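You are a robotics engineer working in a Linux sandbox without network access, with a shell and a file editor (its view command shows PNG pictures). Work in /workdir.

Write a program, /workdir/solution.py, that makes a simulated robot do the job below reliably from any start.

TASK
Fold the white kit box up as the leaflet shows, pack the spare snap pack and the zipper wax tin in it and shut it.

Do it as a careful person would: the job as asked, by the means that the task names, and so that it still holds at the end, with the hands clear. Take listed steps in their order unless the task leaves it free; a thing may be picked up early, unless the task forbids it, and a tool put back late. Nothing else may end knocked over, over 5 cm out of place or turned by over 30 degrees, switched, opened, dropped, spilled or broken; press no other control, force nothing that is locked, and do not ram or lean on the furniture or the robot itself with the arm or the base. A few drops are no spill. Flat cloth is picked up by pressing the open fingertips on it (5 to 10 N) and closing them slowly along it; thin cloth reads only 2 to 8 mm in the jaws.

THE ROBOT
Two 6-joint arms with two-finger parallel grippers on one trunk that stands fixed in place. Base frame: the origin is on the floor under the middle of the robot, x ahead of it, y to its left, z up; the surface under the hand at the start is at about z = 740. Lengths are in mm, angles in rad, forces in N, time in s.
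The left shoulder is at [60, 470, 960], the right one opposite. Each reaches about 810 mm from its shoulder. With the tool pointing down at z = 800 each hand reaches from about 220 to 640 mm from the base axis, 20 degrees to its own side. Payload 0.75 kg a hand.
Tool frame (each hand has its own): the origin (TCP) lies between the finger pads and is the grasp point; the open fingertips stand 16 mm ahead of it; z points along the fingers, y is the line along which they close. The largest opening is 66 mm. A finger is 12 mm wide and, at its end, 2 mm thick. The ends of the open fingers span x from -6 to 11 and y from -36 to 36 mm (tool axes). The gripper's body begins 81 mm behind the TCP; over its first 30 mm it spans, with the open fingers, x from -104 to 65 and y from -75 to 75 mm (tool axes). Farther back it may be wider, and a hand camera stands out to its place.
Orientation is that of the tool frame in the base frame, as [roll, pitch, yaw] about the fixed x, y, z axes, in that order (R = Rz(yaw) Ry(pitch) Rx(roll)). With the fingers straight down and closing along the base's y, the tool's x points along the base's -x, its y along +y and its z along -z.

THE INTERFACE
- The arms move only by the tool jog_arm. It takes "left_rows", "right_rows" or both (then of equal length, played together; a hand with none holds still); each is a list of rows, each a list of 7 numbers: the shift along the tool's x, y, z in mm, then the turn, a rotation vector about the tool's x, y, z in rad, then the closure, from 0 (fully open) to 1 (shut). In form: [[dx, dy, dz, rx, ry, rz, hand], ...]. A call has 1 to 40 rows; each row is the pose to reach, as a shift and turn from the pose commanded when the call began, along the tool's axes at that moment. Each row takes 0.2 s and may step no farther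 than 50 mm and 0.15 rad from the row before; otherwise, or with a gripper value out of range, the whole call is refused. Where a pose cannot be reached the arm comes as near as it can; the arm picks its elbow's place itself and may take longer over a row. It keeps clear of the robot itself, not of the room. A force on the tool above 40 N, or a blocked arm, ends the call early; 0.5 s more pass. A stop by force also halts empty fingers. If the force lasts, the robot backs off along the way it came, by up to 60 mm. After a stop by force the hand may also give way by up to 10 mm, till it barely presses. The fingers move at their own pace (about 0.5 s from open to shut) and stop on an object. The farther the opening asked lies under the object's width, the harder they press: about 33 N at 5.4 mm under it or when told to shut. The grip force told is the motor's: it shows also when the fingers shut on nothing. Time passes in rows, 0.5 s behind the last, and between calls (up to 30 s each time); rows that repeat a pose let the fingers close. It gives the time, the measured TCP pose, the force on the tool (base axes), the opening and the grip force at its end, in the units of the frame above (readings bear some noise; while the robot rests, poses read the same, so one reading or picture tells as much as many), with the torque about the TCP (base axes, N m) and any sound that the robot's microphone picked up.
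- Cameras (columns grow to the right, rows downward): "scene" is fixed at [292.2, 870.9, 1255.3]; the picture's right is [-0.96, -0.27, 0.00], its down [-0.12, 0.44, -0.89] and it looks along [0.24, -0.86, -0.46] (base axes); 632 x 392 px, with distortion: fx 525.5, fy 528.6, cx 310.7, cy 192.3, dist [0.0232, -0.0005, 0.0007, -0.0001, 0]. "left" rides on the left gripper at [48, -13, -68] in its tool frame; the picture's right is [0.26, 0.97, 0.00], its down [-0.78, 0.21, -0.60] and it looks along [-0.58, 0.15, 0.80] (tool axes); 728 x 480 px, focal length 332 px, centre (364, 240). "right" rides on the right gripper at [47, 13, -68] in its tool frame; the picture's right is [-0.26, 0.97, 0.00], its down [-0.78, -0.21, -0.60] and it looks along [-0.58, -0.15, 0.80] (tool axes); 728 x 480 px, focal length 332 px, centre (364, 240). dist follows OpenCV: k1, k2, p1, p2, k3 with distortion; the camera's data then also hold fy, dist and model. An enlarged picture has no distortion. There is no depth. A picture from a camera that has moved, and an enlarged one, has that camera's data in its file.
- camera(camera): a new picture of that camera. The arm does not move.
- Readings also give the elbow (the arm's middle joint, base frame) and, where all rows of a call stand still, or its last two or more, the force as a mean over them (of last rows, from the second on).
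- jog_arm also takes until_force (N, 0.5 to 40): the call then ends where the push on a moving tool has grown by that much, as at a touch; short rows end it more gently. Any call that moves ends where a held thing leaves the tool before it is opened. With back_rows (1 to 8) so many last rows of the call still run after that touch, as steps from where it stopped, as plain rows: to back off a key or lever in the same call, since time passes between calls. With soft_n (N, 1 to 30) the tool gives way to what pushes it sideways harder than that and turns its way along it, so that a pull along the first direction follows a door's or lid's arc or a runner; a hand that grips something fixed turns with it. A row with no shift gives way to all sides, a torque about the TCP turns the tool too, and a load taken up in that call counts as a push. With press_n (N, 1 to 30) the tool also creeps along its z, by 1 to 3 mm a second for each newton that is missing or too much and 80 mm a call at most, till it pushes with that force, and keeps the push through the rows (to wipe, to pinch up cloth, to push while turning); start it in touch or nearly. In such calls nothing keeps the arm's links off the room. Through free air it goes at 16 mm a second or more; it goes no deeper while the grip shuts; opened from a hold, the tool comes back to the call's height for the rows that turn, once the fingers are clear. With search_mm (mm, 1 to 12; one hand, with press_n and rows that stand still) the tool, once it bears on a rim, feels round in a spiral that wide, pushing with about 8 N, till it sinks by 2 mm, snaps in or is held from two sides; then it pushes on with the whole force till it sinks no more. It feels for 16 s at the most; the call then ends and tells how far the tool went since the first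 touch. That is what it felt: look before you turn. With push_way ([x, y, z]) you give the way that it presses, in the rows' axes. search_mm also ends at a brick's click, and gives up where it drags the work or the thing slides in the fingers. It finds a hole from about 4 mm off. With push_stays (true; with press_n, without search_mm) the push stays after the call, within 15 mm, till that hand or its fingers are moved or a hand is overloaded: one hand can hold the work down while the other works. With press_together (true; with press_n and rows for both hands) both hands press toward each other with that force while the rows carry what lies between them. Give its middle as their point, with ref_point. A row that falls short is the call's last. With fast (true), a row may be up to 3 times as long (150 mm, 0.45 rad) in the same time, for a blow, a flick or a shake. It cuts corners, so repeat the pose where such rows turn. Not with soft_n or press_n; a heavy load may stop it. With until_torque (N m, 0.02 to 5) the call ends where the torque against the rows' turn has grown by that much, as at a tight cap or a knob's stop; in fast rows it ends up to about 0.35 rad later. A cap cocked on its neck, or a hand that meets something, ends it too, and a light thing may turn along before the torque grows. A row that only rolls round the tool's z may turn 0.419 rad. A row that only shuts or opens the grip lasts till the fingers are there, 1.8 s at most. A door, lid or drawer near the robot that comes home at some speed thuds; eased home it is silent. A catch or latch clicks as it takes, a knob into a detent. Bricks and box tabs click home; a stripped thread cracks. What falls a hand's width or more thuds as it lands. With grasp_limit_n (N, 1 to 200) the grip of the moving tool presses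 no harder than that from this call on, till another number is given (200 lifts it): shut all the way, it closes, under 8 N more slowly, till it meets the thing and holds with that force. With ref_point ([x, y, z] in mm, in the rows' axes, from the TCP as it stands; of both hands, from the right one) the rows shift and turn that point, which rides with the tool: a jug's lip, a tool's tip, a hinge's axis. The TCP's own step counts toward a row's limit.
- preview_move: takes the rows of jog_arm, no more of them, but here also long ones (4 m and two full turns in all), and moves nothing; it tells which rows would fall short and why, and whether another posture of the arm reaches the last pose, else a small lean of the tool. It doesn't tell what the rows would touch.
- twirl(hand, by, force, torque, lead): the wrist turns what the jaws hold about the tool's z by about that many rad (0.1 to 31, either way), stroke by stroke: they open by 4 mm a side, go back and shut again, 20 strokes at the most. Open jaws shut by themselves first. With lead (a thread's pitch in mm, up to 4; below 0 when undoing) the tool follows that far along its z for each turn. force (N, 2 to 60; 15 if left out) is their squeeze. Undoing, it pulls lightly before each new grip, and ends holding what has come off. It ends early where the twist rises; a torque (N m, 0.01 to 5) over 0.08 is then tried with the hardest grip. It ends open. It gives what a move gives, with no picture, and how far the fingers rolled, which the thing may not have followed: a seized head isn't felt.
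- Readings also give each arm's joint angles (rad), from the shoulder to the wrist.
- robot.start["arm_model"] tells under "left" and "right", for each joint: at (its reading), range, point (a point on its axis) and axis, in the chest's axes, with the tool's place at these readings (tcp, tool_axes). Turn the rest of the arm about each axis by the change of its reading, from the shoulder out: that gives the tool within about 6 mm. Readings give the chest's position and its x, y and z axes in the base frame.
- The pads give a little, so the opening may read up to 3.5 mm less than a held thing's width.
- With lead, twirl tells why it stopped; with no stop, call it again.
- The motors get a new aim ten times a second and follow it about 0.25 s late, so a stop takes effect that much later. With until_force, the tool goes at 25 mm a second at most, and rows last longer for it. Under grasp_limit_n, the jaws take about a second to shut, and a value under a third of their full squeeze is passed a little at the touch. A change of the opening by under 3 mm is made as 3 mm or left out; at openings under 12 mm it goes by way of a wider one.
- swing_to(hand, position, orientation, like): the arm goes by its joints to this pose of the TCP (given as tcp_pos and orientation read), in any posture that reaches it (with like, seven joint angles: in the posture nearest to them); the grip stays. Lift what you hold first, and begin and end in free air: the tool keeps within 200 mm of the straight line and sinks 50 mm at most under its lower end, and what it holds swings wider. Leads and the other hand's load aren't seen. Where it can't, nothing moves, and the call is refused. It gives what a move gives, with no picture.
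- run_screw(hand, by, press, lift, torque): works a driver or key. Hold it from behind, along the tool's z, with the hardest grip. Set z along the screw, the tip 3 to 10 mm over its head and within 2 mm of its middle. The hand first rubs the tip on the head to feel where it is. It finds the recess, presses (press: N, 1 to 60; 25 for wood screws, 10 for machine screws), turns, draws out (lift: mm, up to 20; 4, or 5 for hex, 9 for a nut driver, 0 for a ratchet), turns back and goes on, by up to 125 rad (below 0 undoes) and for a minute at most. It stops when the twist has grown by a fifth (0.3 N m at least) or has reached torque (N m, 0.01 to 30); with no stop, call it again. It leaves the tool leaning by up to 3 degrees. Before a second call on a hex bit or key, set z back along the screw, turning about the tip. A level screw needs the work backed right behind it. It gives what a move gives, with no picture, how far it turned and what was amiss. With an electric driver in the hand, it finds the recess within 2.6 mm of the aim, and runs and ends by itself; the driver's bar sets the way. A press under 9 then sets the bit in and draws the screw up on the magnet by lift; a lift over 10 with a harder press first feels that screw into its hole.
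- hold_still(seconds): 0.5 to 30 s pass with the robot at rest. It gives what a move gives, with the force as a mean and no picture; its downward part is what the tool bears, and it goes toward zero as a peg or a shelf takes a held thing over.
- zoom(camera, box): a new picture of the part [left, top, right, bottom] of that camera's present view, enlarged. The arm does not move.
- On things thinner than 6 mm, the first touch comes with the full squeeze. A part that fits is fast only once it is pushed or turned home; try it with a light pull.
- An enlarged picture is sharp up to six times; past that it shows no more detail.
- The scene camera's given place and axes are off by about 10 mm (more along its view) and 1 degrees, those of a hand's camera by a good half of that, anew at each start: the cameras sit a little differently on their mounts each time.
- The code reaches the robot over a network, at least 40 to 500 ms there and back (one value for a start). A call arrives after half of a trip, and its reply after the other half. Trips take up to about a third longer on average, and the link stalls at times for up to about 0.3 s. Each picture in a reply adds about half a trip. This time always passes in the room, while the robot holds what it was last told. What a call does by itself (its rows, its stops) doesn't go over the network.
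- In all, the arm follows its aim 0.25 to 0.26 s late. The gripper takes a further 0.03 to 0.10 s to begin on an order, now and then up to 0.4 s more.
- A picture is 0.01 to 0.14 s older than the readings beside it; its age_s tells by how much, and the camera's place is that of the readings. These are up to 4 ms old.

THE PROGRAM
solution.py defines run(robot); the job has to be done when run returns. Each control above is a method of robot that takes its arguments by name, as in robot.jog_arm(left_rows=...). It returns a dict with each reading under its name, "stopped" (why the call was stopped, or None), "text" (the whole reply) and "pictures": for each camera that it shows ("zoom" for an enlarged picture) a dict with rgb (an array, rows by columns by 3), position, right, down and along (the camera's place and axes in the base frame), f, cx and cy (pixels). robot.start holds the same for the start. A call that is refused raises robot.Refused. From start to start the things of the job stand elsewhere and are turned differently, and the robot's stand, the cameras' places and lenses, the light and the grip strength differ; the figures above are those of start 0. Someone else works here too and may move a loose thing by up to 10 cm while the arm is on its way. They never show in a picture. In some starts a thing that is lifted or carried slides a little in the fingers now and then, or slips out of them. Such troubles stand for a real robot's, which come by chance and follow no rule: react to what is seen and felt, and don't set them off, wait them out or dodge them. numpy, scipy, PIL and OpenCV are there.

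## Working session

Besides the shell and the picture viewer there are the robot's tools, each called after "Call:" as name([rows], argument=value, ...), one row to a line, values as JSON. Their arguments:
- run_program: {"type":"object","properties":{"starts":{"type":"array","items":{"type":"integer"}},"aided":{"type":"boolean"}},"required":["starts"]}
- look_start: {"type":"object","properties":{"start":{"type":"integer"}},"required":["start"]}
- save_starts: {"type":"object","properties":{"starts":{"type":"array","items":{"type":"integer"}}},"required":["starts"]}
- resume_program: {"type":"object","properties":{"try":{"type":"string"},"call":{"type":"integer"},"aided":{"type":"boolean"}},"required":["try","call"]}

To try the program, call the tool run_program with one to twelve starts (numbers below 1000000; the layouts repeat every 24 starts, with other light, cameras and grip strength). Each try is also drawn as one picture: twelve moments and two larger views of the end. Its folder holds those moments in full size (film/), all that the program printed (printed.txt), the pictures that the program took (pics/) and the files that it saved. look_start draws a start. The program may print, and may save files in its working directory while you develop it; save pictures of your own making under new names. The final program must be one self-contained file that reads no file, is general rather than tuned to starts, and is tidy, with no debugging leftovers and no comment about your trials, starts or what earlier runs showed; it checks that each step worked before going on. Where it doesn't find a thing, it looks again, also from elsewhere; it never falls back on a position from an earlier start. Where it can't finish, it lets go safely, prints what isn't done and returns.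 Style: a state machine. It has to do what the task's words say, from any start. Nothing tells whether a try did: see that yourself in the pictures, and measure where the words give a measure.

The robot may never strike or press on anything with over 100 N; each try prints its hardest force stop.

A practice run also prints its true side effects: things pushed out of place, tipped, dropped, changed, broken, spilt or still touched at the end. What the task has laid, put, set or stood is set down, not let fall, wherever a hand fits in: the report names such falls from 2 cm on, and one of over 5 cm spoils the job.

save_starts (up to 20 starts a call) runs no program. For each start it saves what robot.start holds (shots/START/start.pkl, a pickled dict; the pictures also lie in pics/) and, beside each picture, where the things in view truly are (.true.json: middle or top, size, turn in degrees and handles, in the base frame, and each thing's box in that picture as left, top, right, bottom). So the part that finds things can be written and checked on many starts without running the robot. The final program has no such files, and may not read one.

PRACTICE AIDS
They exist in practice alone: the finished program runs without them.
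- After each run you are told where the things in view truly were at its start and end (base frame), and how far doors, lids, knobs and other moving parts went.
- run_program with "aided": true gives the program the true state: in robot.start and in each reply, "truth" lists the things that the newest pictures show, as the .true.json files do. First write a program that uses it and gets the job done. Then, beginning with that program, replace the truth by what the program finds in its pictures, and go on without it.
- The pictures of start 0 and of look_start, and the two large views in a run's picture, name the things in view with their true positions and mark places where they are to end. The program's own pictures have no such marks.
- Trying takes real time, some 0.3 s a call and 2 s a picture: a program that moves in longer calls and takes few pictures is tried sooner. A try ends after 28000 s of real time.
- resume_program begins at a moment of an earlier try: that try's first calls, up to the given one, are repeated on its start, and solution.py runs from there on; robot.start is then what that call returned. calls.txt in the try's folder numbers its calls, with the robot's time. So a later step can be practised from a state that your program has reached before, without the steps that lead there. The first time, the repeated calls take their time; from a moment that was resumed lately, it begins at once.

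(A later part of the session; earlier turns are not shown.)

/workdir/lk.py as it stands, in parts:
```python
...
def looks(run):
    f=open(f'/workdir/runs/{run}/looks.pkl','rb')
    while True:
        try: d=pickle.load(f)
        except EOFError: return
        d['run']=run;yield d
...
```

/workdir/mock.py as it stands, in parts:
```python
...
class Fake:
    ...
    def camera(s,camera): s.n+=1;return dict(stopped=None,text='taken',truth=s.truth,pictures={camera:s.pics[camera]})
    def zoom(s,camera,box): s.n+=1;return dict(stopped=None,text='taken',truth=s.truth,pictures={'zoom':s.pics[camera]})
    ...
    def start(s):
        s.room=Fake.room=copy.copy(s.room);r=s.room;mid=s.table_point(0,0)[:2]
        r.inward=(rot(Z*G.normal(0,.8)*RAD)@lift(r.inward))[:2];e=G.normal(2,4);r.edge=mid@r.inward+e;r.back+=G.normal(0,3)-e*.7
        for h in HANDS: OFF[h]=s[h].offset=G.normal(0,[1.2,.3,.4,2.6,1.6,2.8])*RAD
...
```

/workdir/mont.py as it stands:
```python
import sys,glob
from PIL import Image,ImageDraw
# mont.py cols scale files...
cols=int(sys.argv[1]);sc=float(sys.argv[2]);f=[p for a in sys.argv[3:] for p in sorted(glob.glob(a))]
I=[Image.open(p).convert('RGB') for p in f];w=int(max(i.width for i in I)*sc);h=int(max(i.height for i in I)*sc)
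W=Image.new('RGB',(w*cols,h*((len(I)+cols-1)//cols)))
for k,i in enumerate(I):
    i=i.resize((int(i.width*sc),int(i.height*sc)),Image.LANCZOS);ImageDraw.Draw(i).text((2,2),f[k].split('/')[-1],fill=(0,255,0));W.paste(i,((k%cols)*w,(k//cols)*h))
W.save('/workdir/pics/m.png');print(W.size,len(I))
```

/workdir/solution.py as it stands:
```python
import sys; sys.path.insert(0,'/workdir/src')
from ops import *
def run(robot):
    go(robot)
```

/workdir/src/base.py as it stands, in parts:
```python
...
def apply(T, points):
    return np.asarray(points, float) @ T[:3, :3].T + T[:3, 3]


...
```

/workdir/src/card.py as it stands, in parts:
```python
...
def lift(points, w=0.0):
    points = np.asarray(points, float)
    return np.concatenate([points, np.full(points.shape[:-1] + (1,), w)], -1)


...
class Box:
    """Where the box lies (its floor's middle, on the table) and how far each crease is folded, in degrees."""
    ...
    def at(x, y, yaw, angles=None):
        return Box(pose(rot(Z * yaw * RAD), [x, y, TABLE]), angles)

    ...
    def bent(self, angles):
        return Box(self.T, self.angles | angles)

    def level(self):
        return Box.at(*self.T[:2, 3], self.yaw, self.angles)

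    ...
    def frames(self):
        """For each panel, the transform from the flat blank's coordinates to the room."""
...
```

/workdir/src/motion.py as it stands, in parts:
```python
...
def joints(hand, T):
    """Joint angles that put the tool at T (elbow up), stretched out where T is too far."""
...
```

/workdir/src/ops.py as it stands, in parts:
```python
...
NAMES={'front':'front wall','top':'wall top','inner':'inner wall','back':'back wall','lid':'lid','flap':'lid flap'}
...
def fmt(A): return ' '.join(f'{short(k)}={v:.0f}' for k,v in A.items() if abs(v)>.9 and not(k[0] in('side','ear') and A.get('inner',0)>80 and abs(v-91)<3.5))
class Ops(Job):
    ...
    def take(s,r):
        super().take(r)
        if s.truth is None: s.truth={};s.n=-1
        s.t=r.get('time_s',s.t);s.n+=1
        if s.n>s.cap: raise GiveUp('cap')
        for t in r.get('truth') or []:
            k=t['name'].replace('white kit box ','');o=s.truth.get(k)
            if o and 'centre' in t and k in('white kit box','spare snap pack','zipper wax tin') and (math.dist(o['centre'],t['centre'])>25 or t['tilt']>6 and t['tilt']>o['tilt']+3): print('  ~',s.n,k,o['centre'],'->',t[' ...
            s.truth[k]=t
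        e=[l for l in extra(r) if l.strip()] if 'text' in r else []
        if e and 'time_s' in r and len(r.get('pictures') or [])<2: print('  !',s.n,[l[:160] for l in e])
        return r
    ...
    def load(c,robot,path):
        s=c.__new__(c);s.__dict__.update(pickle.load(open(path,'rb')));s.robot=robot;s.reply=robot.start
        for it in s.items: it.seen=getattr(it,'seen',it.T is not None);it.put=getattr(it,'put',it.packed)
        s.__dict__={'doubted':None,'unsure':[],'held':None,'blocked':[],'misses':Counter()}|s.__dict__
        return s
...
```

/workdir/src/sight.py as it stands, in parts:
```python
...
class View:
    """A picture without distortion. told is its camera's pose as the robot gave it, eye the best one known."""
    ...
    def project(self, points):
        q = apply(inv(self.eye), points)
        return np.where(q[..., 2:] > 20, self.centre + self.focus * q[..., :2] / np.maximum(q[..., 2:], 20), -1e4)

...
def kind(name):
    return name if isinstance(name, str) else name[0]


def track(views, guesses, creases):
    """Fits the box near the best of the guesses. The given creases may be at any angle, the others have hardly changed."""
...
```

```bash
cd /workdir && R=runs/080_start480018; ls $R/pics | grep png | awk -F_ '$1>=330 && $1<545' | sed 's/.png//' | tr '\n' ' '; echo; awk '$1>=372 && $1<=440 {printf "%s:%s:%s ", $1,$2,substr($4,1,1)}' $R/calls.txt; echo; echo; awk '$1>=372 && $1<=436 {printf "%s:%s:%s ", $1,$2,substr($4,1,1)}' runs/081_start480018/calls.txt; echo; awk '$1>=519 && $1<=536 {printf "%s:%s:%s ", $1,$2,substr($4,1,1)}' runs/081_start480018/calls.txt
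```

```text
330_scene 331_zoom 332_left 333_right 336_zoom 345_scene 346_zoom 347_left 348_right 351_zoom 360_scene 361_zoom 362_left 363_right 366_zoom 385_scene 386_zoom 387_left 388_right 391_zoom 412_scene 413_zoom 414_left 415_right 418_zoom 429_scene 430_zoom 431_left 432_right 435_zoom 456_scene 457_zoom 458_left 459_right 462_zoom 482_scene 483_zoom 484_left 485_right 488_zoom 491_right 499_zoom 506_scene 507_zoom 508_left 509_right 512_zoom 515_right 523_scene 524_zoom 525_left 526_right 529_zoom 531_right 536_zoom 544_scene 
372:803.5:c 373:803.7:c 374:808.6:j 375:813.4:j 376:813.6:z 377:815.0:j 378:815.9:j 379:817.0:j 380:818.0:j 381:822.6:j 382:823.4:j 383:824.4:j 384:825.5:j 385:826.7:j 386:829.1:j 387:829.2:c 388:829.4:z 389:829.6:c 390:829.9:c 391:832.2:j 392:838.9:j 393:839.0:z 394:840.7:j 395:841.5:j 396:842.3:j 397:844.2:j 398:845.1:j 399:849.5:j 400:850.9:j 401:851.7:j 402:852.7:j 403:855.8:j 404:859.6:j 405:862.2:h 406:865.5:j 407:866.7:j 408:868.7:j 409:869.5:j 410:873.8:j 411:875.0:j 412:881.7:j 413:881.8:c 414:882.0:z 415:882.2:c 416:882.5:c 417:887.2:j 418:892.4:j 419:892.5:z 420:894.2:j 421:895.0:j 422:895.8:j 423:897.9:j 424:898.8:j 425:903.4:j 426:904.9:j 427:905.7:j 428:909.1:j 429:915.0:j 430:919.6:h 431:924.4:j 432:925.9:j 433:927.7:j 434:928.6:j 435:933.9:j 436:936.1:j 437:941.7:j 438:941.9:c 439:942.1:z 440:942.3:c 

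372:811.2:c 373:815.5:j 374:820.2:j 375:820.3:z 376:821.8:j 377:822.6:j 378:823.6:j 379:828.3:j 380:829.1:j 381:830.2:j 382:831.4:j 383:833.8:j 384:833.9:c 385:834.1:z 386:834.3:c 387:834.6:c 388:836.8:j 389:840.1:j 390:840.2:z 391:841.9:j 392:842.7:j 393:843.5:j 394:845.4:j 395:846.2:j 396:850.5:j 397:851.9:j 398:852.8:j 399:853.6:j 400:856.7:j 401:860.6:j 402:863.2:h 403:866.5:j 404:867.5:j 405:869.5:j 406:870.6:j 407:874.8:j 408:876.0:j 409:879.3:j 410:879.4:c 411:879.6:z 412:879.8:c 413:880.0:c 414:884.2:j 415:889.5:j 416:889.6:z 417:891.3:j 418:892.1:j 419:893.9:j 420:894.8:j 421:899.5:j 422:900.9:j 423:904.3:j 424:910.1:j 425:914.8:h 426:919.6:j 427:921.1:j 428:923.0:j 429:923.8:j 430:928.8:j 431:931.4:j 432:936.9:j 433:937.0:c 434:937.2:z 435:937.4:c 436:937.6:c 
519:1053.0:c 520:1053.2:c 521:1055.6:j 522:1060.0:j 523:1060.1:z 524:1062.5:j 525:1063.4:j 526:1064.2:j 527:1065.6:j 528:1066.5:j 529:1067.3:j 530:1076.0:j 531:1077.2:j 532:1077.3:z 533:1077.5:c 534:1077.7:c 535:1087.0:j 536:1087.2:z 
```

```bash
cd /workdir && cat > off.py <<'E'
"""offline looks: pictures of an unaided run, with the calibration of a logged run on the same start"""
from plan import *
class R: start={}
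def view(b,run,k):
    f=glob.glob(f'runs/{run}/pics/{k:03d}_*.json')[0];p=json.load(open(f));p['rgb']=cv2.imread(f[:-4]+'png')[...,::-1].copy()
    cam=f.split('_')[-1][:-5];cam='scene' if cam=='zoom' else cam
    v=View(p,cam)
    if cam in HANDS: v.tool=joints(cam,v.told@inv(MOUNT[cam]))
    v.eye=b.calibration.eye(v);return v
def overlay(views,box,name='pics/m.png',scale=.6):
    out=[]
    for v in views:
        im=v.rgb[...,::-1].copy()
        for n,T in box.frames().items():
            P=v.project(apply(T,lift(SIDES[n][0])));cv2.polylines(im,[P.round().astype('i4')],True,(0,0,255),1)
        out.append(cv2.resize(im,None,fx=scale*480/im.shape[0],fy=scale*480/im.shape[0],interpolation=cv2.INTER_AREA))
    return np.hstack(out)
def stack(rows):
    w=max(r.shape[1] for r in rows);cv2.imwrite('pics/m.png',np.vstack([np.pad(r,((0,0),(0,w-r.shape[1]),(0,0))) for r in rows]))
E
cat > t57.py <<'E'
from off import *
print(sorted(os.listdir('runs/081_start480018'))[:40])
b=Ops.load(R,'runs/081_start480018/state_413.pkl');run='080_start480018';rows=[]
box=b.box
for k,cr,upd in((429,['flap'],{}),(456,['flap'],{'flap':60}),(482,['back'],{'back':40}),(544,[],{}),(561,['back','lid'],{})):
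    V=[view(b,run,k+i) for i in(1,2,3)]
    g=box.bent(upd|({'flap':0} if k==429 else {}));others=[g.bent(a) for a in LID_STATES*('lid' in cr)]
    f=track(V,[g]+others,cr);box=f.box.level()
    print(k,round(f.share,2),box.T[:2,3],round(box.yaw,1),fmt(box.angles))
    if k>=482: rows.append(overlay(f.views,f.box))
stack(rows)
E
python t57.py
```

```text
['calls.txt', 'film', 'film.png', 'log.txt', 'looks.pkl', 'pics', 'printed.txt', 'solution.py', 'state_122.pkl', 'state_148.pkl', 'state_173.pkl', 'state_200.pkl', 'state_227.pkl', 'state_269.pkl', 'state_296.pkl', 'state_310.pkl', 'state_349.pkl', 'state_36.pkl', 'state_372.pkl', 'state_413.pkl', 'state_436.pkl', 'state_458.pkl', 'state_476.pkl', 'state_496.pkl', 'state_520.pkl', 'state_531.pkl', 'state_543.pkl', 'state_81.pkl']
429 0.92 [434.9 -48.1] 19.0 front=91 top=85 inner=95 flap=1 w-=97 w+=95
456 0.89 [438.4 -58.4] 19.1 front=91 top=85 inner=95 flap=55 w-=97 w+=96
482 0.49 [442.3 -58.7] 23.6 front=91 top=85 inner=95 back=41 flap=56 w-=97 w+=95
544 0.64 [442.6 -67.1] 20.5 front=90 top=85 inner=95 back=38 flap=58 w-=97 e++=95 w+=95
561 0.62 [459.5 -86.7] 19.7 front=91 top=85 inner=95 back=31 lid=19 flap=59 e-+=95 w-=93 e++=96 w+=96
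```

View /workdir/pics/m.png

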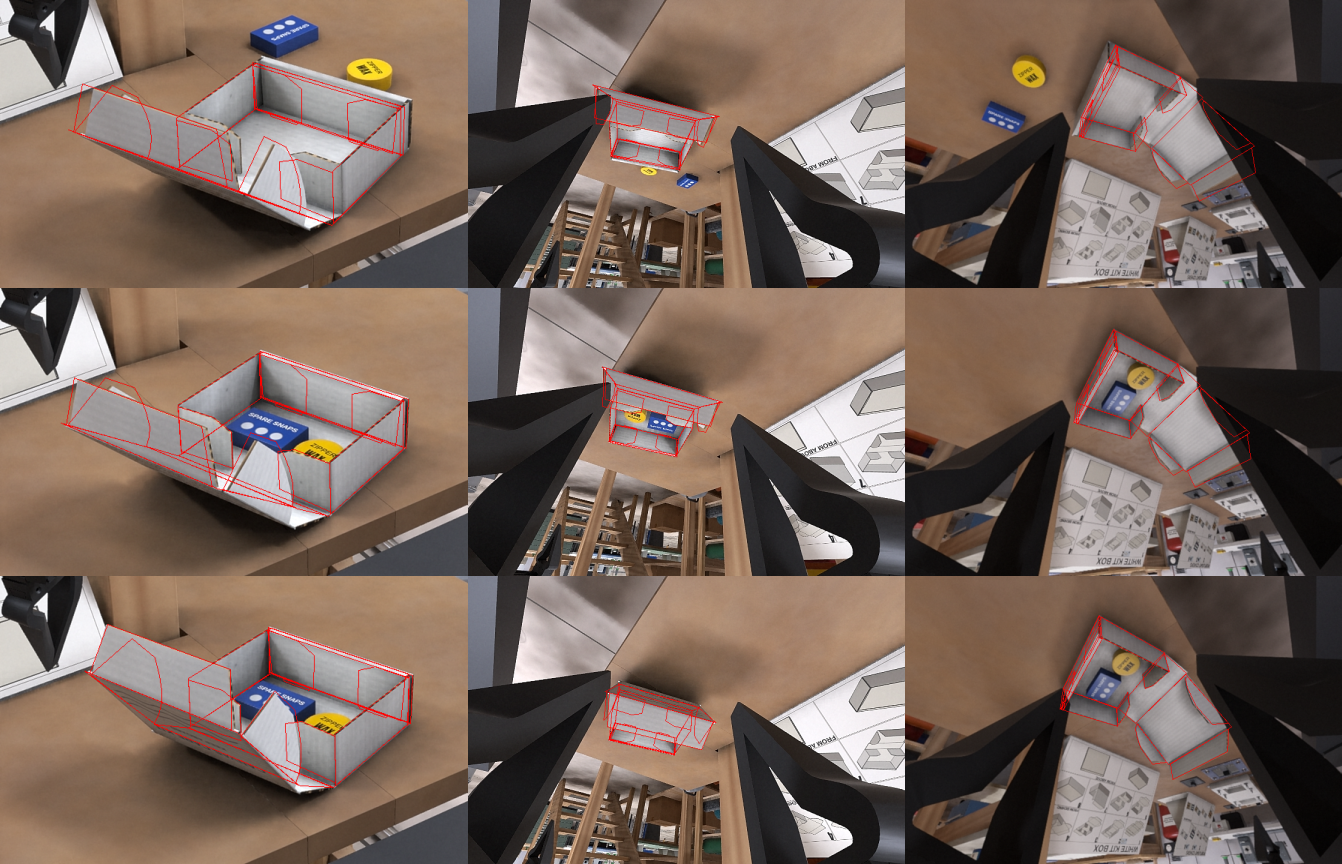

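```bash
cd /workdir && sed -n 1,135p src/card.py; cat > t58.py <<'E'
from off import *
b=Ops.load(R,'runs/081_start480018/state_413.pkl');run='080_start480018';rows=[]
box=Box.at(440,-60,20,b.box.angles|{'flap':55,'back':22,'lid':20})
for k in(482,506,523,544,561):
    V=[view(b,run,k+i) for i in(1,2,3)]
    f=track(V,[box],['back','lid']);box=f.box.level()
    print(k,round(f.share,2),box.T[:2,3],round(box.yaw,1),fmt(box.angles))
E
python t58.py
```

```text
from base import *
# ---8<---
# ---------------------------------------------------------------- the box

TABLE = 740.0
HALF_CARD = 1.4
SLOTS = [[(a, -62.3), (a, -57.6), (b, -57.6), (b, -62.3)] for a, b in ((29.5, 65.7), (-65.7, -29.5))]


def mirrored(half):
    """Closes an outline given for u >= 0, from the front to the back."""
    return list(half) + [(-u, v) for u, v in reversed(half)]


def blank_panels():
    """The flat blank as name: (parent, point on the crease, axis of the fold, outline).

    u runs across the blank, v from the front wall toward the lid, both from the middle of the floor.
    """
    panels = {
        "floor": (None, None, None, mirrored([(86.5, -66.65), (86.5, 66.65)])),
        "front": ("floor", (0, -66.65), (-1, 0), mirrored([(87.8, -121.65), (87.8, -66.65)])),
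        "top": ("front", (0, -121.65), (-1, 0), mirrored([(83.6, -128.35), (83.6, -121.65)])),
        "inner": ("top", (0, -128.35), (-1, 0), mirrored([(80.3, -180.3), (83.6, -128.35)])),
        "back": ("floor", (0, 66.65), (1, 0), mirrored([(85.1, 66.65), (85.1, 121.65)])),
        "lid": ("back", (0, 121.65), (1, 0), mirrored([(82.6, 121.65), (82.6, 244.9)])),
        "flap": ("lid", (0, 244.9), (1, 0), mirrored([(77, 244.9), (65.7, 290.7)])),
    }
    ear = [(89.4, 63.2), (139.7, 63.2), (139.7, 102), (129.8, 122), (89.4, 122)]
    wing = [(82 + 47.3 * k / 5, 126.5 + 52.5 * (k / 5) ** 2) for k in range(6)] + [(129.2, 219.2), (82, 237.4)]
    for s in (-1, 1):
        def side(points, w=1):
            return [(s * u, w * v) for u, v in points][::s * w]
        panels["side", s] = ("floor", (s * 86.5, 0), (0, -s),
                             side([(86.5, -63.2), (141.5, -63.2), (141.5, 63.2), (86.5, 63.2)]))
        for w in (-1, 1):
            panels["ear", s, w] = (("side", s), (s * 114, w * 63.2), (w, 0), side(ear, w))
        panels["wing", s] = ("lid", (s * 82, 0), (0, -s), side(wing))
        panels["tab", s] = ("inner", None, None, side([(31.8, -183.1), (63.2, -183.1), (65, -180.3), (30, -180.3)]))
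    return panels


PANELS = blank_panels()
CREASES = [name for name, panel in PANELS.items() if panel[1]]


def lift(points, w=0.0):
    points = np.asarray(points, float)
    return np.concatenate([points, np.full(points.shape[:-1] + (1,), w)], -1)


def sides_of(outline):
    """The corners of a convex outline, the length and direction of its sides and their outward normals."""
    corners = np.array(outline, float)
    along = np.roll(corners, -1, 0) - corners
    length = np.linalg.norm(along, axis=1)
    along /= length[:, None]
    return corners, length, along, np.column_stack([along[:, 1], -along[:, 0]])


SIDES = {name: sides_of(panel[3]) for name, panel in PANELS.items()}


def within(name, points, margin=0.0):
    corners, _, _, normal = SIDES[name]
    return (points[..., :2] @ normal.T - (corners * normal).sum(1)).max(-1) < margin


def carried_by(crease):
    return [crease] + [n for name, panel in PANELS.items() if panel[0] == crease for n in carried_by(name)]


class Box:
    """Where the box lies (its floor's middle, on the table) and how far each crease is folded, in degrees."""

    def __init__(self, T, angles=None):
        self.T = T
        self.angles = dict.fromkeys(CREASES, 0.0) | (angles or {})

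    @staticmethod
    def at(x, y, yaw, angles=None):
        return Box(pose(rot(Z * yaw * RAD), [x, y, TABLE]), angles)

    @property
    def yaw(self):
        return math.atan2(self.T[1, 0], self.T[0, 0]) / RAD

    def bent(self, angles):
        return Box(self.T, self.angles | angles)

    def level(self):
        return Box.at(*self.T[:2, 3], self.yaw, self.angles)

    def apart(self, other):
        """How far the box lies from another, counting its turn too."""
        return np.linalg.norm(self.T[:3, 3] - other.T[:3, 3]) + 150 * abs(wrap((self.yaw - other.yaw) * RAD))

    def point(self, u, v, height=0.0):
        return apply(self.T, [u, v, height])

    def frames(self):
        """For each panel, the transform from the flat blank's coordinates to the room."""
        frames = {None: self.T @ pose(p=Z * HALF_CARD)}
        for name, (parent, point, axis, _) in PANELS.items():
            frames[name] = frames[parent]
            if point and self.angles[name]:
                frames[name] = frames[parent] @ turn_about(lift(point), lift(axis) * self.angles[name] * RAD)
        del frames[None]
        return frames

    def corners(self):
        return np.vstack([apply(T, lift(SIDES[name][0])) for name, T in self.frames().items()])

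    def flat_spots(self):
        """Places for a fingertip on the panels that lie on the table, where it bears on little else."""
        spots = {"floor": [(55, -35), (60, 45)], "front": [(65, -95)], "inner": [(60, -150)], "back": [(62, 95)],
                 "lid": [(62, 145), (62, 222)], "flap": [(48, 266)]}
        spots = {name: [(s * u, v) for u, v in places for s in (-1, 1)] for name, places in spots.items()}
        for s in (-1, 1):
            spots |= {("side", s): [(s * 114, 0)], ("ear", s, -1): [(s * 112, -92)], ("ear", s, 1): [(s * 112, 92)],
                      ("wing", s): [(s * 104, 195)]}
        frames = self.frames()
        return [spot for name, places in spots.items() for spot in places
                if frames[name][2, 2] > 0.998 and apply(frames[name], lift(spot))[2] < TABLE + 5]


def first_hit(frames, eye, points):
    """For rays from the eye through the points: the index of the first panel met, or -1, and how far beyond the point."""
    nearest, index = np.full(len(points), np.inf), np.full(len(points), -1)
    for k, (name, T) in enumerate(frames.items()):
        origin, way = apply(inv(T), eye), (points - eye) @ T[:3, :3]
        far = (math.copysign(HALF_CARD, origin[2]) - origin[2]) / np.where(way[:, 2] == 0, 1e-9, way[:, 2])
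        hit = (far > 0) & (far < nearest) & within(name, origin + far[:, None] * way, 0.1)
        nearest[hit], index[hit] = far[hit], k
    return index, (nearest - 1) * np.linalg.norm(points - eye, axis=1)
482 0.83 [447.5 -71.1] 23.8 front=90 top=85 inner=95 back=22 lid=23 flap=54 w-=96 w+=96
506 0.8 [442.4 -67.6] 20.8 front=91 top=85 inner=95 back=21 lid=24 flap=53 w-=96 w+=96
523 0.81 [442.2 -67.4] 20.8 front=91 top=85 inner=95 back=20 lid=25 flap=53 w-=97 w+=96
544 0.8 [442.3 -67.3] 20.8 front=91 top=85 inner=95 back=20 lid=25 flap=52 w-=97 e++=95 w+=96
561 0.37 [455.4 -74.8] 19.3 front=89 top=85 inner=95 back=33 lid=22 flap=52 w-=97 e++=95 w+=95
```

```bash
cd /workdir && cat > keep/peek_stub.py <<'E'
import sys; sys.path.insert(0,'/workdir/src')
from ops import *
import builtins
def run(robot):
    P=lambda *a:sys.stdout.write(' '.join(map(str,a))+'\n')
    P([l for l in robot.start['text'].splitlines() if not any(k in l for k in('joint','elbow','chest','torque'))])
    T={}
    for c in ('scene','left','right'):
        for t in robot.camera(camera=c)['truth']: T[t['name'].replace('white kit box ','')]=t
    P(fmt({k:float(T[n]['now']) for k,n in NAMES.items() if n in T}),{k:T['white kit box'][k] for k in('centre','yaw','tilt')} if 'white kit box' in T else '')
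    v=View(robot.start['pictures']['scene'] if 'scene' in robot.start.get('pictures',{}) else robot.camera(camera='scene')['pictures']['scene'],'scene')
    c=v.project(np.array([T['white kit box']['centre']])+[0,0,50])[0]
    robot.zoom(camera='scene',box=[int(x) for x in np.r_[c-[130,95],c+[130,75]].clip(0,[632,392]*2)])
E
cp keep/peek_stub.py solution.py
```

```text
(no output)
```

Call:
resume_program(try="080_start480018", call=429, aided=true)

```text
start 480018: the program ran to its end; ended at 916 s after 5 calls; force stops 0; side effects: wj kit box is still touched; wj kit box flap is still touched; picture: runs/082_start480018/film.png
truly, at the start (base frame, mm): white kit box middle [465.0, 27.0, 741.0], turned 9.0 degrees; spare snap pack middle [661.0, -192.0, 749.0], turned 100.0 degrees; white kit box inside top [464.0, 29.0, 743.0], turned 9.0 degrees; zipper wax tin middle [526.0, -216.0, 749.0], turned 169.0 degrees; white kit box left back ear middle [338.0, 101.0, 741.0], turned to 0.0 degrees (shut 90.0, open 0.0); white kit box left lid wing middle [335.0, 195.0, 741.0], turned to 0.0 degrees (shut 90.0, open 0.0); white kit box left side middle [352.0, 9.0, 741.0], turned to 0.0 degrees (shut 90.0, open 0.0); white kit box back wall middle [450.0, 120.0, 741.0], turned to -0.0 degrees (shut 90.0, open 0.0); white kit box lid middle [437.0, 208.0, 741.0], turned to 0.0 degrees (shut 90.0, open 0.0); white kit box lid flap middle [424.0, 291.0, 741.0], turned to 0.0 degrees (shut 90.0, open 0.0); white kit box left front ear middle [366.0, -82.0, 741.0], turned to -0.0 degrees (shut 90.0, open 0.0); white kit box right lid wing middle [537.0, 227.0, 741.0], turned to 0.0 degrees (shut 90.0, open 0.0); white kit box right back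 ear middle [563.0, 136.0, 741.0], turned to 0.0 degrees (shut 90.0, open 0.0); white kit box front wall middle [479.0, -66.0, 741.0], turned to -0.0 degrees (shut 90.0, open 0.0); white kit box right side middle [577.0, 44.0, 741.0], turned to 0.0 degrees (shut 90.0, open 0.0); white kit box wall top middle [484.0, -97.0, 741.0], turned to -0.0 degrees (shut 90.0, open 0.0)
truly, at the end (base frame, mm): white kit box middle [444.0, -68.0, 741.0], turned 24.0 degrees; spare snap pack middle [661.0, -192.0, 749.0], turned 100.0 degrees; zipper wax tin middle [526.0, -216.0, 749.0], turned 169.0 degrees; white kit box lid flap middle [427.0, -29.0, 909.0], turned to 54.0 degrees (shut 90.0, open 0.0); white kit box inner wall middle [468.0, -122.0, 769.0], turned to 89.0 degrees (shut 90.0, open 0.0); white kit box front wall middle [471.0, -129.0, 769.0], turned to 89.5 degrees (shut 90.0, open 0.0); white kit box back wall middle [410.0, 9.0, 763.0], turned to 51.2 degrees (shut 90.0, open 0.0); white kit box left back ear middle [367.0, -34.0, 768.0], turned to 92.7 degrees (shut 90.0, open 0.0); white kit box wall top middle [469.0, -126.0, 797.0], turned to 90.3 degrees (shut 90.0, open 0.0); white kit box left side middle [365.0, -102.0, 769.0], turned to 91.3 degrees (shut 90.0, open 0.0); white kit box right side middle [523.0, -33.0, 769.0], turned to 90.1 degrees (shut 90.0, open 0.0); white kit box lid middle [410.0, 8.0, 843.0], turned to 56.5 degrees (shut 90.0, open 0.0); white kit box left lid wing middle [346.0, -43.0, 840.0], turned to 97.5 degrees (shut 90.0, open 0.0); white kit box right lid wing middle [492.0, 22.0, 840.0], turned to 95.1 degrees (shut 90.0, open 0.0); kit box leaflet middle [759.0, 224.0, 873.0], turned -84.0 degrees
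truly, parts that move: white kit box left back ear turns from 90 (shut) to 0 (open) degrees: 0 at the start, -38.7 to 160.6 on the way, 92.7 at the end; white kit box left lid wing turns from 90 (shut) to 0 (open) degrees: 0 at the start, 0 to 166.1 on the way, 97.5 at the end; white kit box left side turns from 90 (shut) to 0 (open) degrees: 0 at the start, 0 to 149.5 on the way, 91.3 at the end; white kit box back wall turns from 90 (shut) to 0 (open) degrees: -0 at the start, -2.6 to 51.2 on the way, 51.2 at the end; white kit box lid turns from 90 (shut) to 0 (open) degrees: 0 at the start, -0.1 to 56.5 on the way, 56.5 at the end; white kit box lid flap turns from 90 (shut) to 0 (open) degrees: 0 at the start, 0 to 98.6 on the way, 54 at the end; white kit box left front ear turns from 90 (shut) to 0 (open) degrees: -0 at the start, -38.7 to 160.8 on the way, 89.6 at the end; white kit box right lid wing turns from 90 (shut) to 0 (open) degrees: 0 at the start, 0 to 162.5 on the way, 95.1 at the end
['time_s: 915.0', 'left_tcp_pos: [428.7, -15.8, 934.8]', 'left_orientation: [-2.391, -0.011, -2.81]', 'left_ft_force: [-5.8, 8.2, -0.2]', 'left_finger_gap: 65.9', 'left_finger_force: 0.0', 'right_tcp_pos: [436.3, -61.2, 754.4]', 'right_orientation: [3.063, -0.464, 2.082]', 'right_ft_force: [-0.1, 2.2, 23.5]', 'right_finger_gap: 0.0', 'right_finger_force: 25.1']
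front=90 top=90 inner=89 back=51 lid=56 flap=54 w-=98 {'centre': [444.0, -68.0, 741.0], 'yaw': 24.0, 'tilt': 0}
```

```bash
cd /workdir && ls runs/082_start480018/pics | tail -12 | tr '\n' ' '; R=runs/082_start480018/pics; python mont.py 2 0.8 $(ls $R/*zoom.png | tail -1) $(ls $R/*left.png | tail -1) $(ls $R/*right.png | tail -1) $(ls $R/*scene.png | tail -1)
```

```text
480_scene.json 480_scene.png 481_left.json 481_left.png 482_right.json 482_right.png 483_scene.json 483_scene.png 484_zoom.json 484_zoom.png (1164, 768) 4
```

View /workdir/pics/m.png

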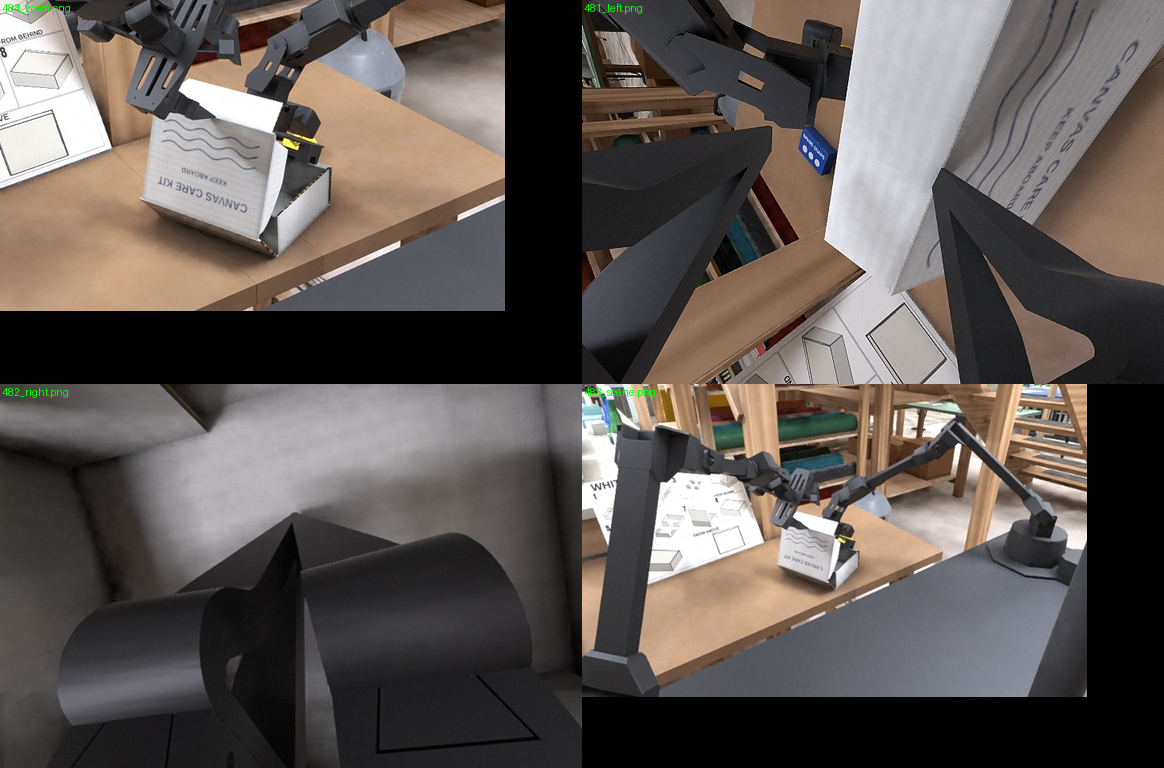

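```bash
cd /workdir && cat > t59.py <<'E'
from plan import *
import re
from collections import defaultdict
S=defaultdict(list)
for d in sorted(glob.glob('runs/07[5-9]_*')+glob.glob('runs/081_*')):
    if not os.path.exists(d+'/looks.pkl'): continue
    f=open(d+'/looks.pkl','rb')
    while 1:
        try: L=pickle.load(f)
        except Exception: break
        c=L['creases']
        if len(c)==1 and kind(c[0]) in('flap','back','wing','front') and L['true']:
            D=inv(L['before'].T)@L['box'].T;A=L['true']
            S[kind(c[0])].append(f"{D[1,3] if kind(c[0])!='wing' else D[0,3]*c[0][1]:.0f}:{A.get(c[0],-1):.0f}"+(f"/{A.get('lid',0):.0f}" if abs(A.get('lid',0))>1 else ''))
for k,v in S.items(): print(k,*v)
E
python t59.py; sed -n 1,115p src/space.py
```

```text
front 2:44 1:90 1:47 3:90 0:90 4:47 2:90 -0:90 4:45 2:90 0:90 5:43 4:90 0:90 7:45 2:90 0:90 5:45 3:90 1:90 5:45 2:90 1:90 2:47 2:90 0:90 3:46 6:90 0:90 1:43 1:90 -0:90 5:43 1:90 -0:90 4:44 6:90 0:90 2:43 2:90 -1:90 2:45 1:90 0:90
wing -0:97 -2:98 1:99 -6:94 -2:98 -1:96 -3:98 -3:96 -3:100 -3:93 -1:98 -0:95 -3:99 -3:97 -2:94 0:99 -1:99 -5:95 -2:98 -4:96 -2:93 -1:102 -2:99 -1:95 -3:98 -6:4 -2:98 -1:94 -1:100 -2:97 -3:96
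flap -8:58 -6:59 -7:60 -6:62 -9:57 -6:60 -7:60 -5:63 -5:62 -4:62 -8:59 -5:60 -5:64 -6:51 -7:58
back -10:40 -9:40 -10:40 -9:39 -8:40 -12:39 -10:39 -8:40 -8:40 -11:39 -9:39 -10:38 -11:39 -5:41 -10:39
from calib import *
from scipy.spatial import ConvexHull
import functools, itertools
# ---8<---
# ---------------------------------------------------------------- the hands' shape and the room they need

STAND = (188.0, 842.0)
ROUND_SHOULDER = 132.0


def block(*spans):
    return np.array(list(itertools.product(*spans)), float)


def thinned(points, cell):
    return points[np.unique(np.round(points / cell), axis=0, return_index=True)[1]]


@functools.cache
def hand_shape(hand, gap):
    """A hand as convex parts, in its tool frame: points on their surface, and the planes of each."""
    finger = np.vstack([block(x, y, [TIP - depth]) for depth, x, y in (
        (0, (-3, 8), (0, 2)), (62, (-26, 30), (4.5, 26)), (72, (-26, 30), (5, 27.5)), (97, (-18, 22), (6, 27.5)))])
    eye = MOUNT[hand][1, 3]
    parts = [(finger + Y * gap / 2) * [1, s, 1] for s in (-1, 1)] + [
        block((-20, 22), (-75, 75), (-103, -75)), block((-35, 35), (-45, 45), (-104, -96)),
        block((40, 66), (eye - 13, eye + 13), (-90, -63)), block((-38, 25), (-28, 28), (-230, -104)),
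        np.vstack([block((-108, -60), (-22, 22), (-135, -90)), block((-60, -20), (-12, 12), (-150, -125))])]
    points, planes = [], []
    for part in parts:
        hull = ConvexHull(part)
        planes.append(np.unique(hull.equations.round(4), axis=0).astype("f4"))
        for a, b, c in part[hull.simplices]:
            n = int(max(map(np.linalg.norm, (b - a, c - a, c - b))) / 8) + 1
            points += [a + (b - a) * i / n + (c - a) * j / n for i in range(n + 1) for j in range(n + 1 - i)]
    return np.vstack(parts + [thinned(np.array(points), 10)]), planes


def hand_points(hand, step):
    return apply(step.T, hand_shape(hand, 6 * round(step.gap / 6))[0])


def clearance(hand, step, points):
    """About how far the points are from the hand, up to 40 mm."""
    T = inv(step.T).astype("f4")
    x, y, z = points = T[:3, :3] @ points.T.astype("f4") + T[:3, 3:]
    points = points[:, (np.abs(x + 20) < 130) & (np.abs(y) < 115) & (np.abs(z + 105) < 165)]
    parts = hand_shape(hand, 6 * round(step.gap / 6))[1]
    return float(min((planes[:, :3] @ points + planes[:, 3:]).max(0).min(initial=40) for planes in parts))


def arm_line(hand, step):
    """Points on the middle line of the forearm and the wrist."""
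    _, points, T = chain(hand, joints(hand, step.T))
    return np.vstack([np.linspace(points[2], points[4], 10), np.linspace(points[4], apply(T, -110 * Z), 4)])


class Sweep:
    """The room that an arm passes through."""

    def __init__(self, hand, steps):
        self.hand = OTHER[hand]
        steps = steps[:1] + between({hand: steps}, 20, 0.2)[hand]
        self.points = thinned(np.vstack([hand_points(hand, step) for step in steps]), 9)
        self.line = thinned(np.vstack([arm_line(hand, step) for step in steps]), 15)

    def leaves(self, step):
        """The room that is left to the other arm at a step."""
        apart = np.linalg.norm(arm_line(self.hand, step)[:, None] - self.line, axis=-1).min()
        return min(apart - 100, clearance(self.hand, step, self.points))


def panel_points(name):
    corners, lengths, along, _ = SIDES[name]
    rim = [corner + t * d for corner, length, t in zip(corners, lengths, along) for d in np.arange(0, length, 5)]
    face = grid(*(np.arange(low + 5, high, 10) for low, high in zip(corners.min(0), corners.max(0))), 0).reshape(-1, 3)
    return np.vstack([lift(rim), face[within(name, face)]])


PANEL_POINTS = {name: panel_points(name) for name in PANELS}


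def card_points(box, without=()):
    return np.vstack([apply(T, PANEL_POINTS[name]) for name, T in box.frames().items() if name not in without])


def standing(box, without=()):
    """Points on the parts of the box that rise from the table."""
    points = card_points(box, without)
    return points[points[:, 2] > TABLE + 8]


def pointing(heading, pitch, roll):
    """The tool's axes when it points along the heading, pitch degrees downward; at roll 0 its camera is underneath."""
    return rot(Z * heading * RAD) @ rot(Y * (90 + pitch) * RAD) @ rot(Z * roll * RAD)


def holding(R, local, point):
    """The pose with axes R that brings a point of the tool to a point in the room."""
    return pose(R, np.asarray(point, float) - R @ np.asarray(local, float))


def fingertip(R, point):
    """The shut fingers, resting with their lowest corner at the point's height."""
    low = (block((-3, 8), (-2, 2), [0]) @ R.T)
    return Step(holding(R, TIP * Z + R.T @ low[low[:, 2] < low[:, 2].min() + 0.6].mean(0), point), 0.0)


def blade(R, point, behind, gap=OPEN):
    """The open hand with the tip of one finger at the point: the one that lies toward behind."""
    return Step(holding(R, [2.5, math.copysign(gap / 2 + 1, R[:, 1] @ behind), TIP], point), gap)


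def heading_of(vector):
    return math.atan2(vector[1], vector[0]) / RAD
```

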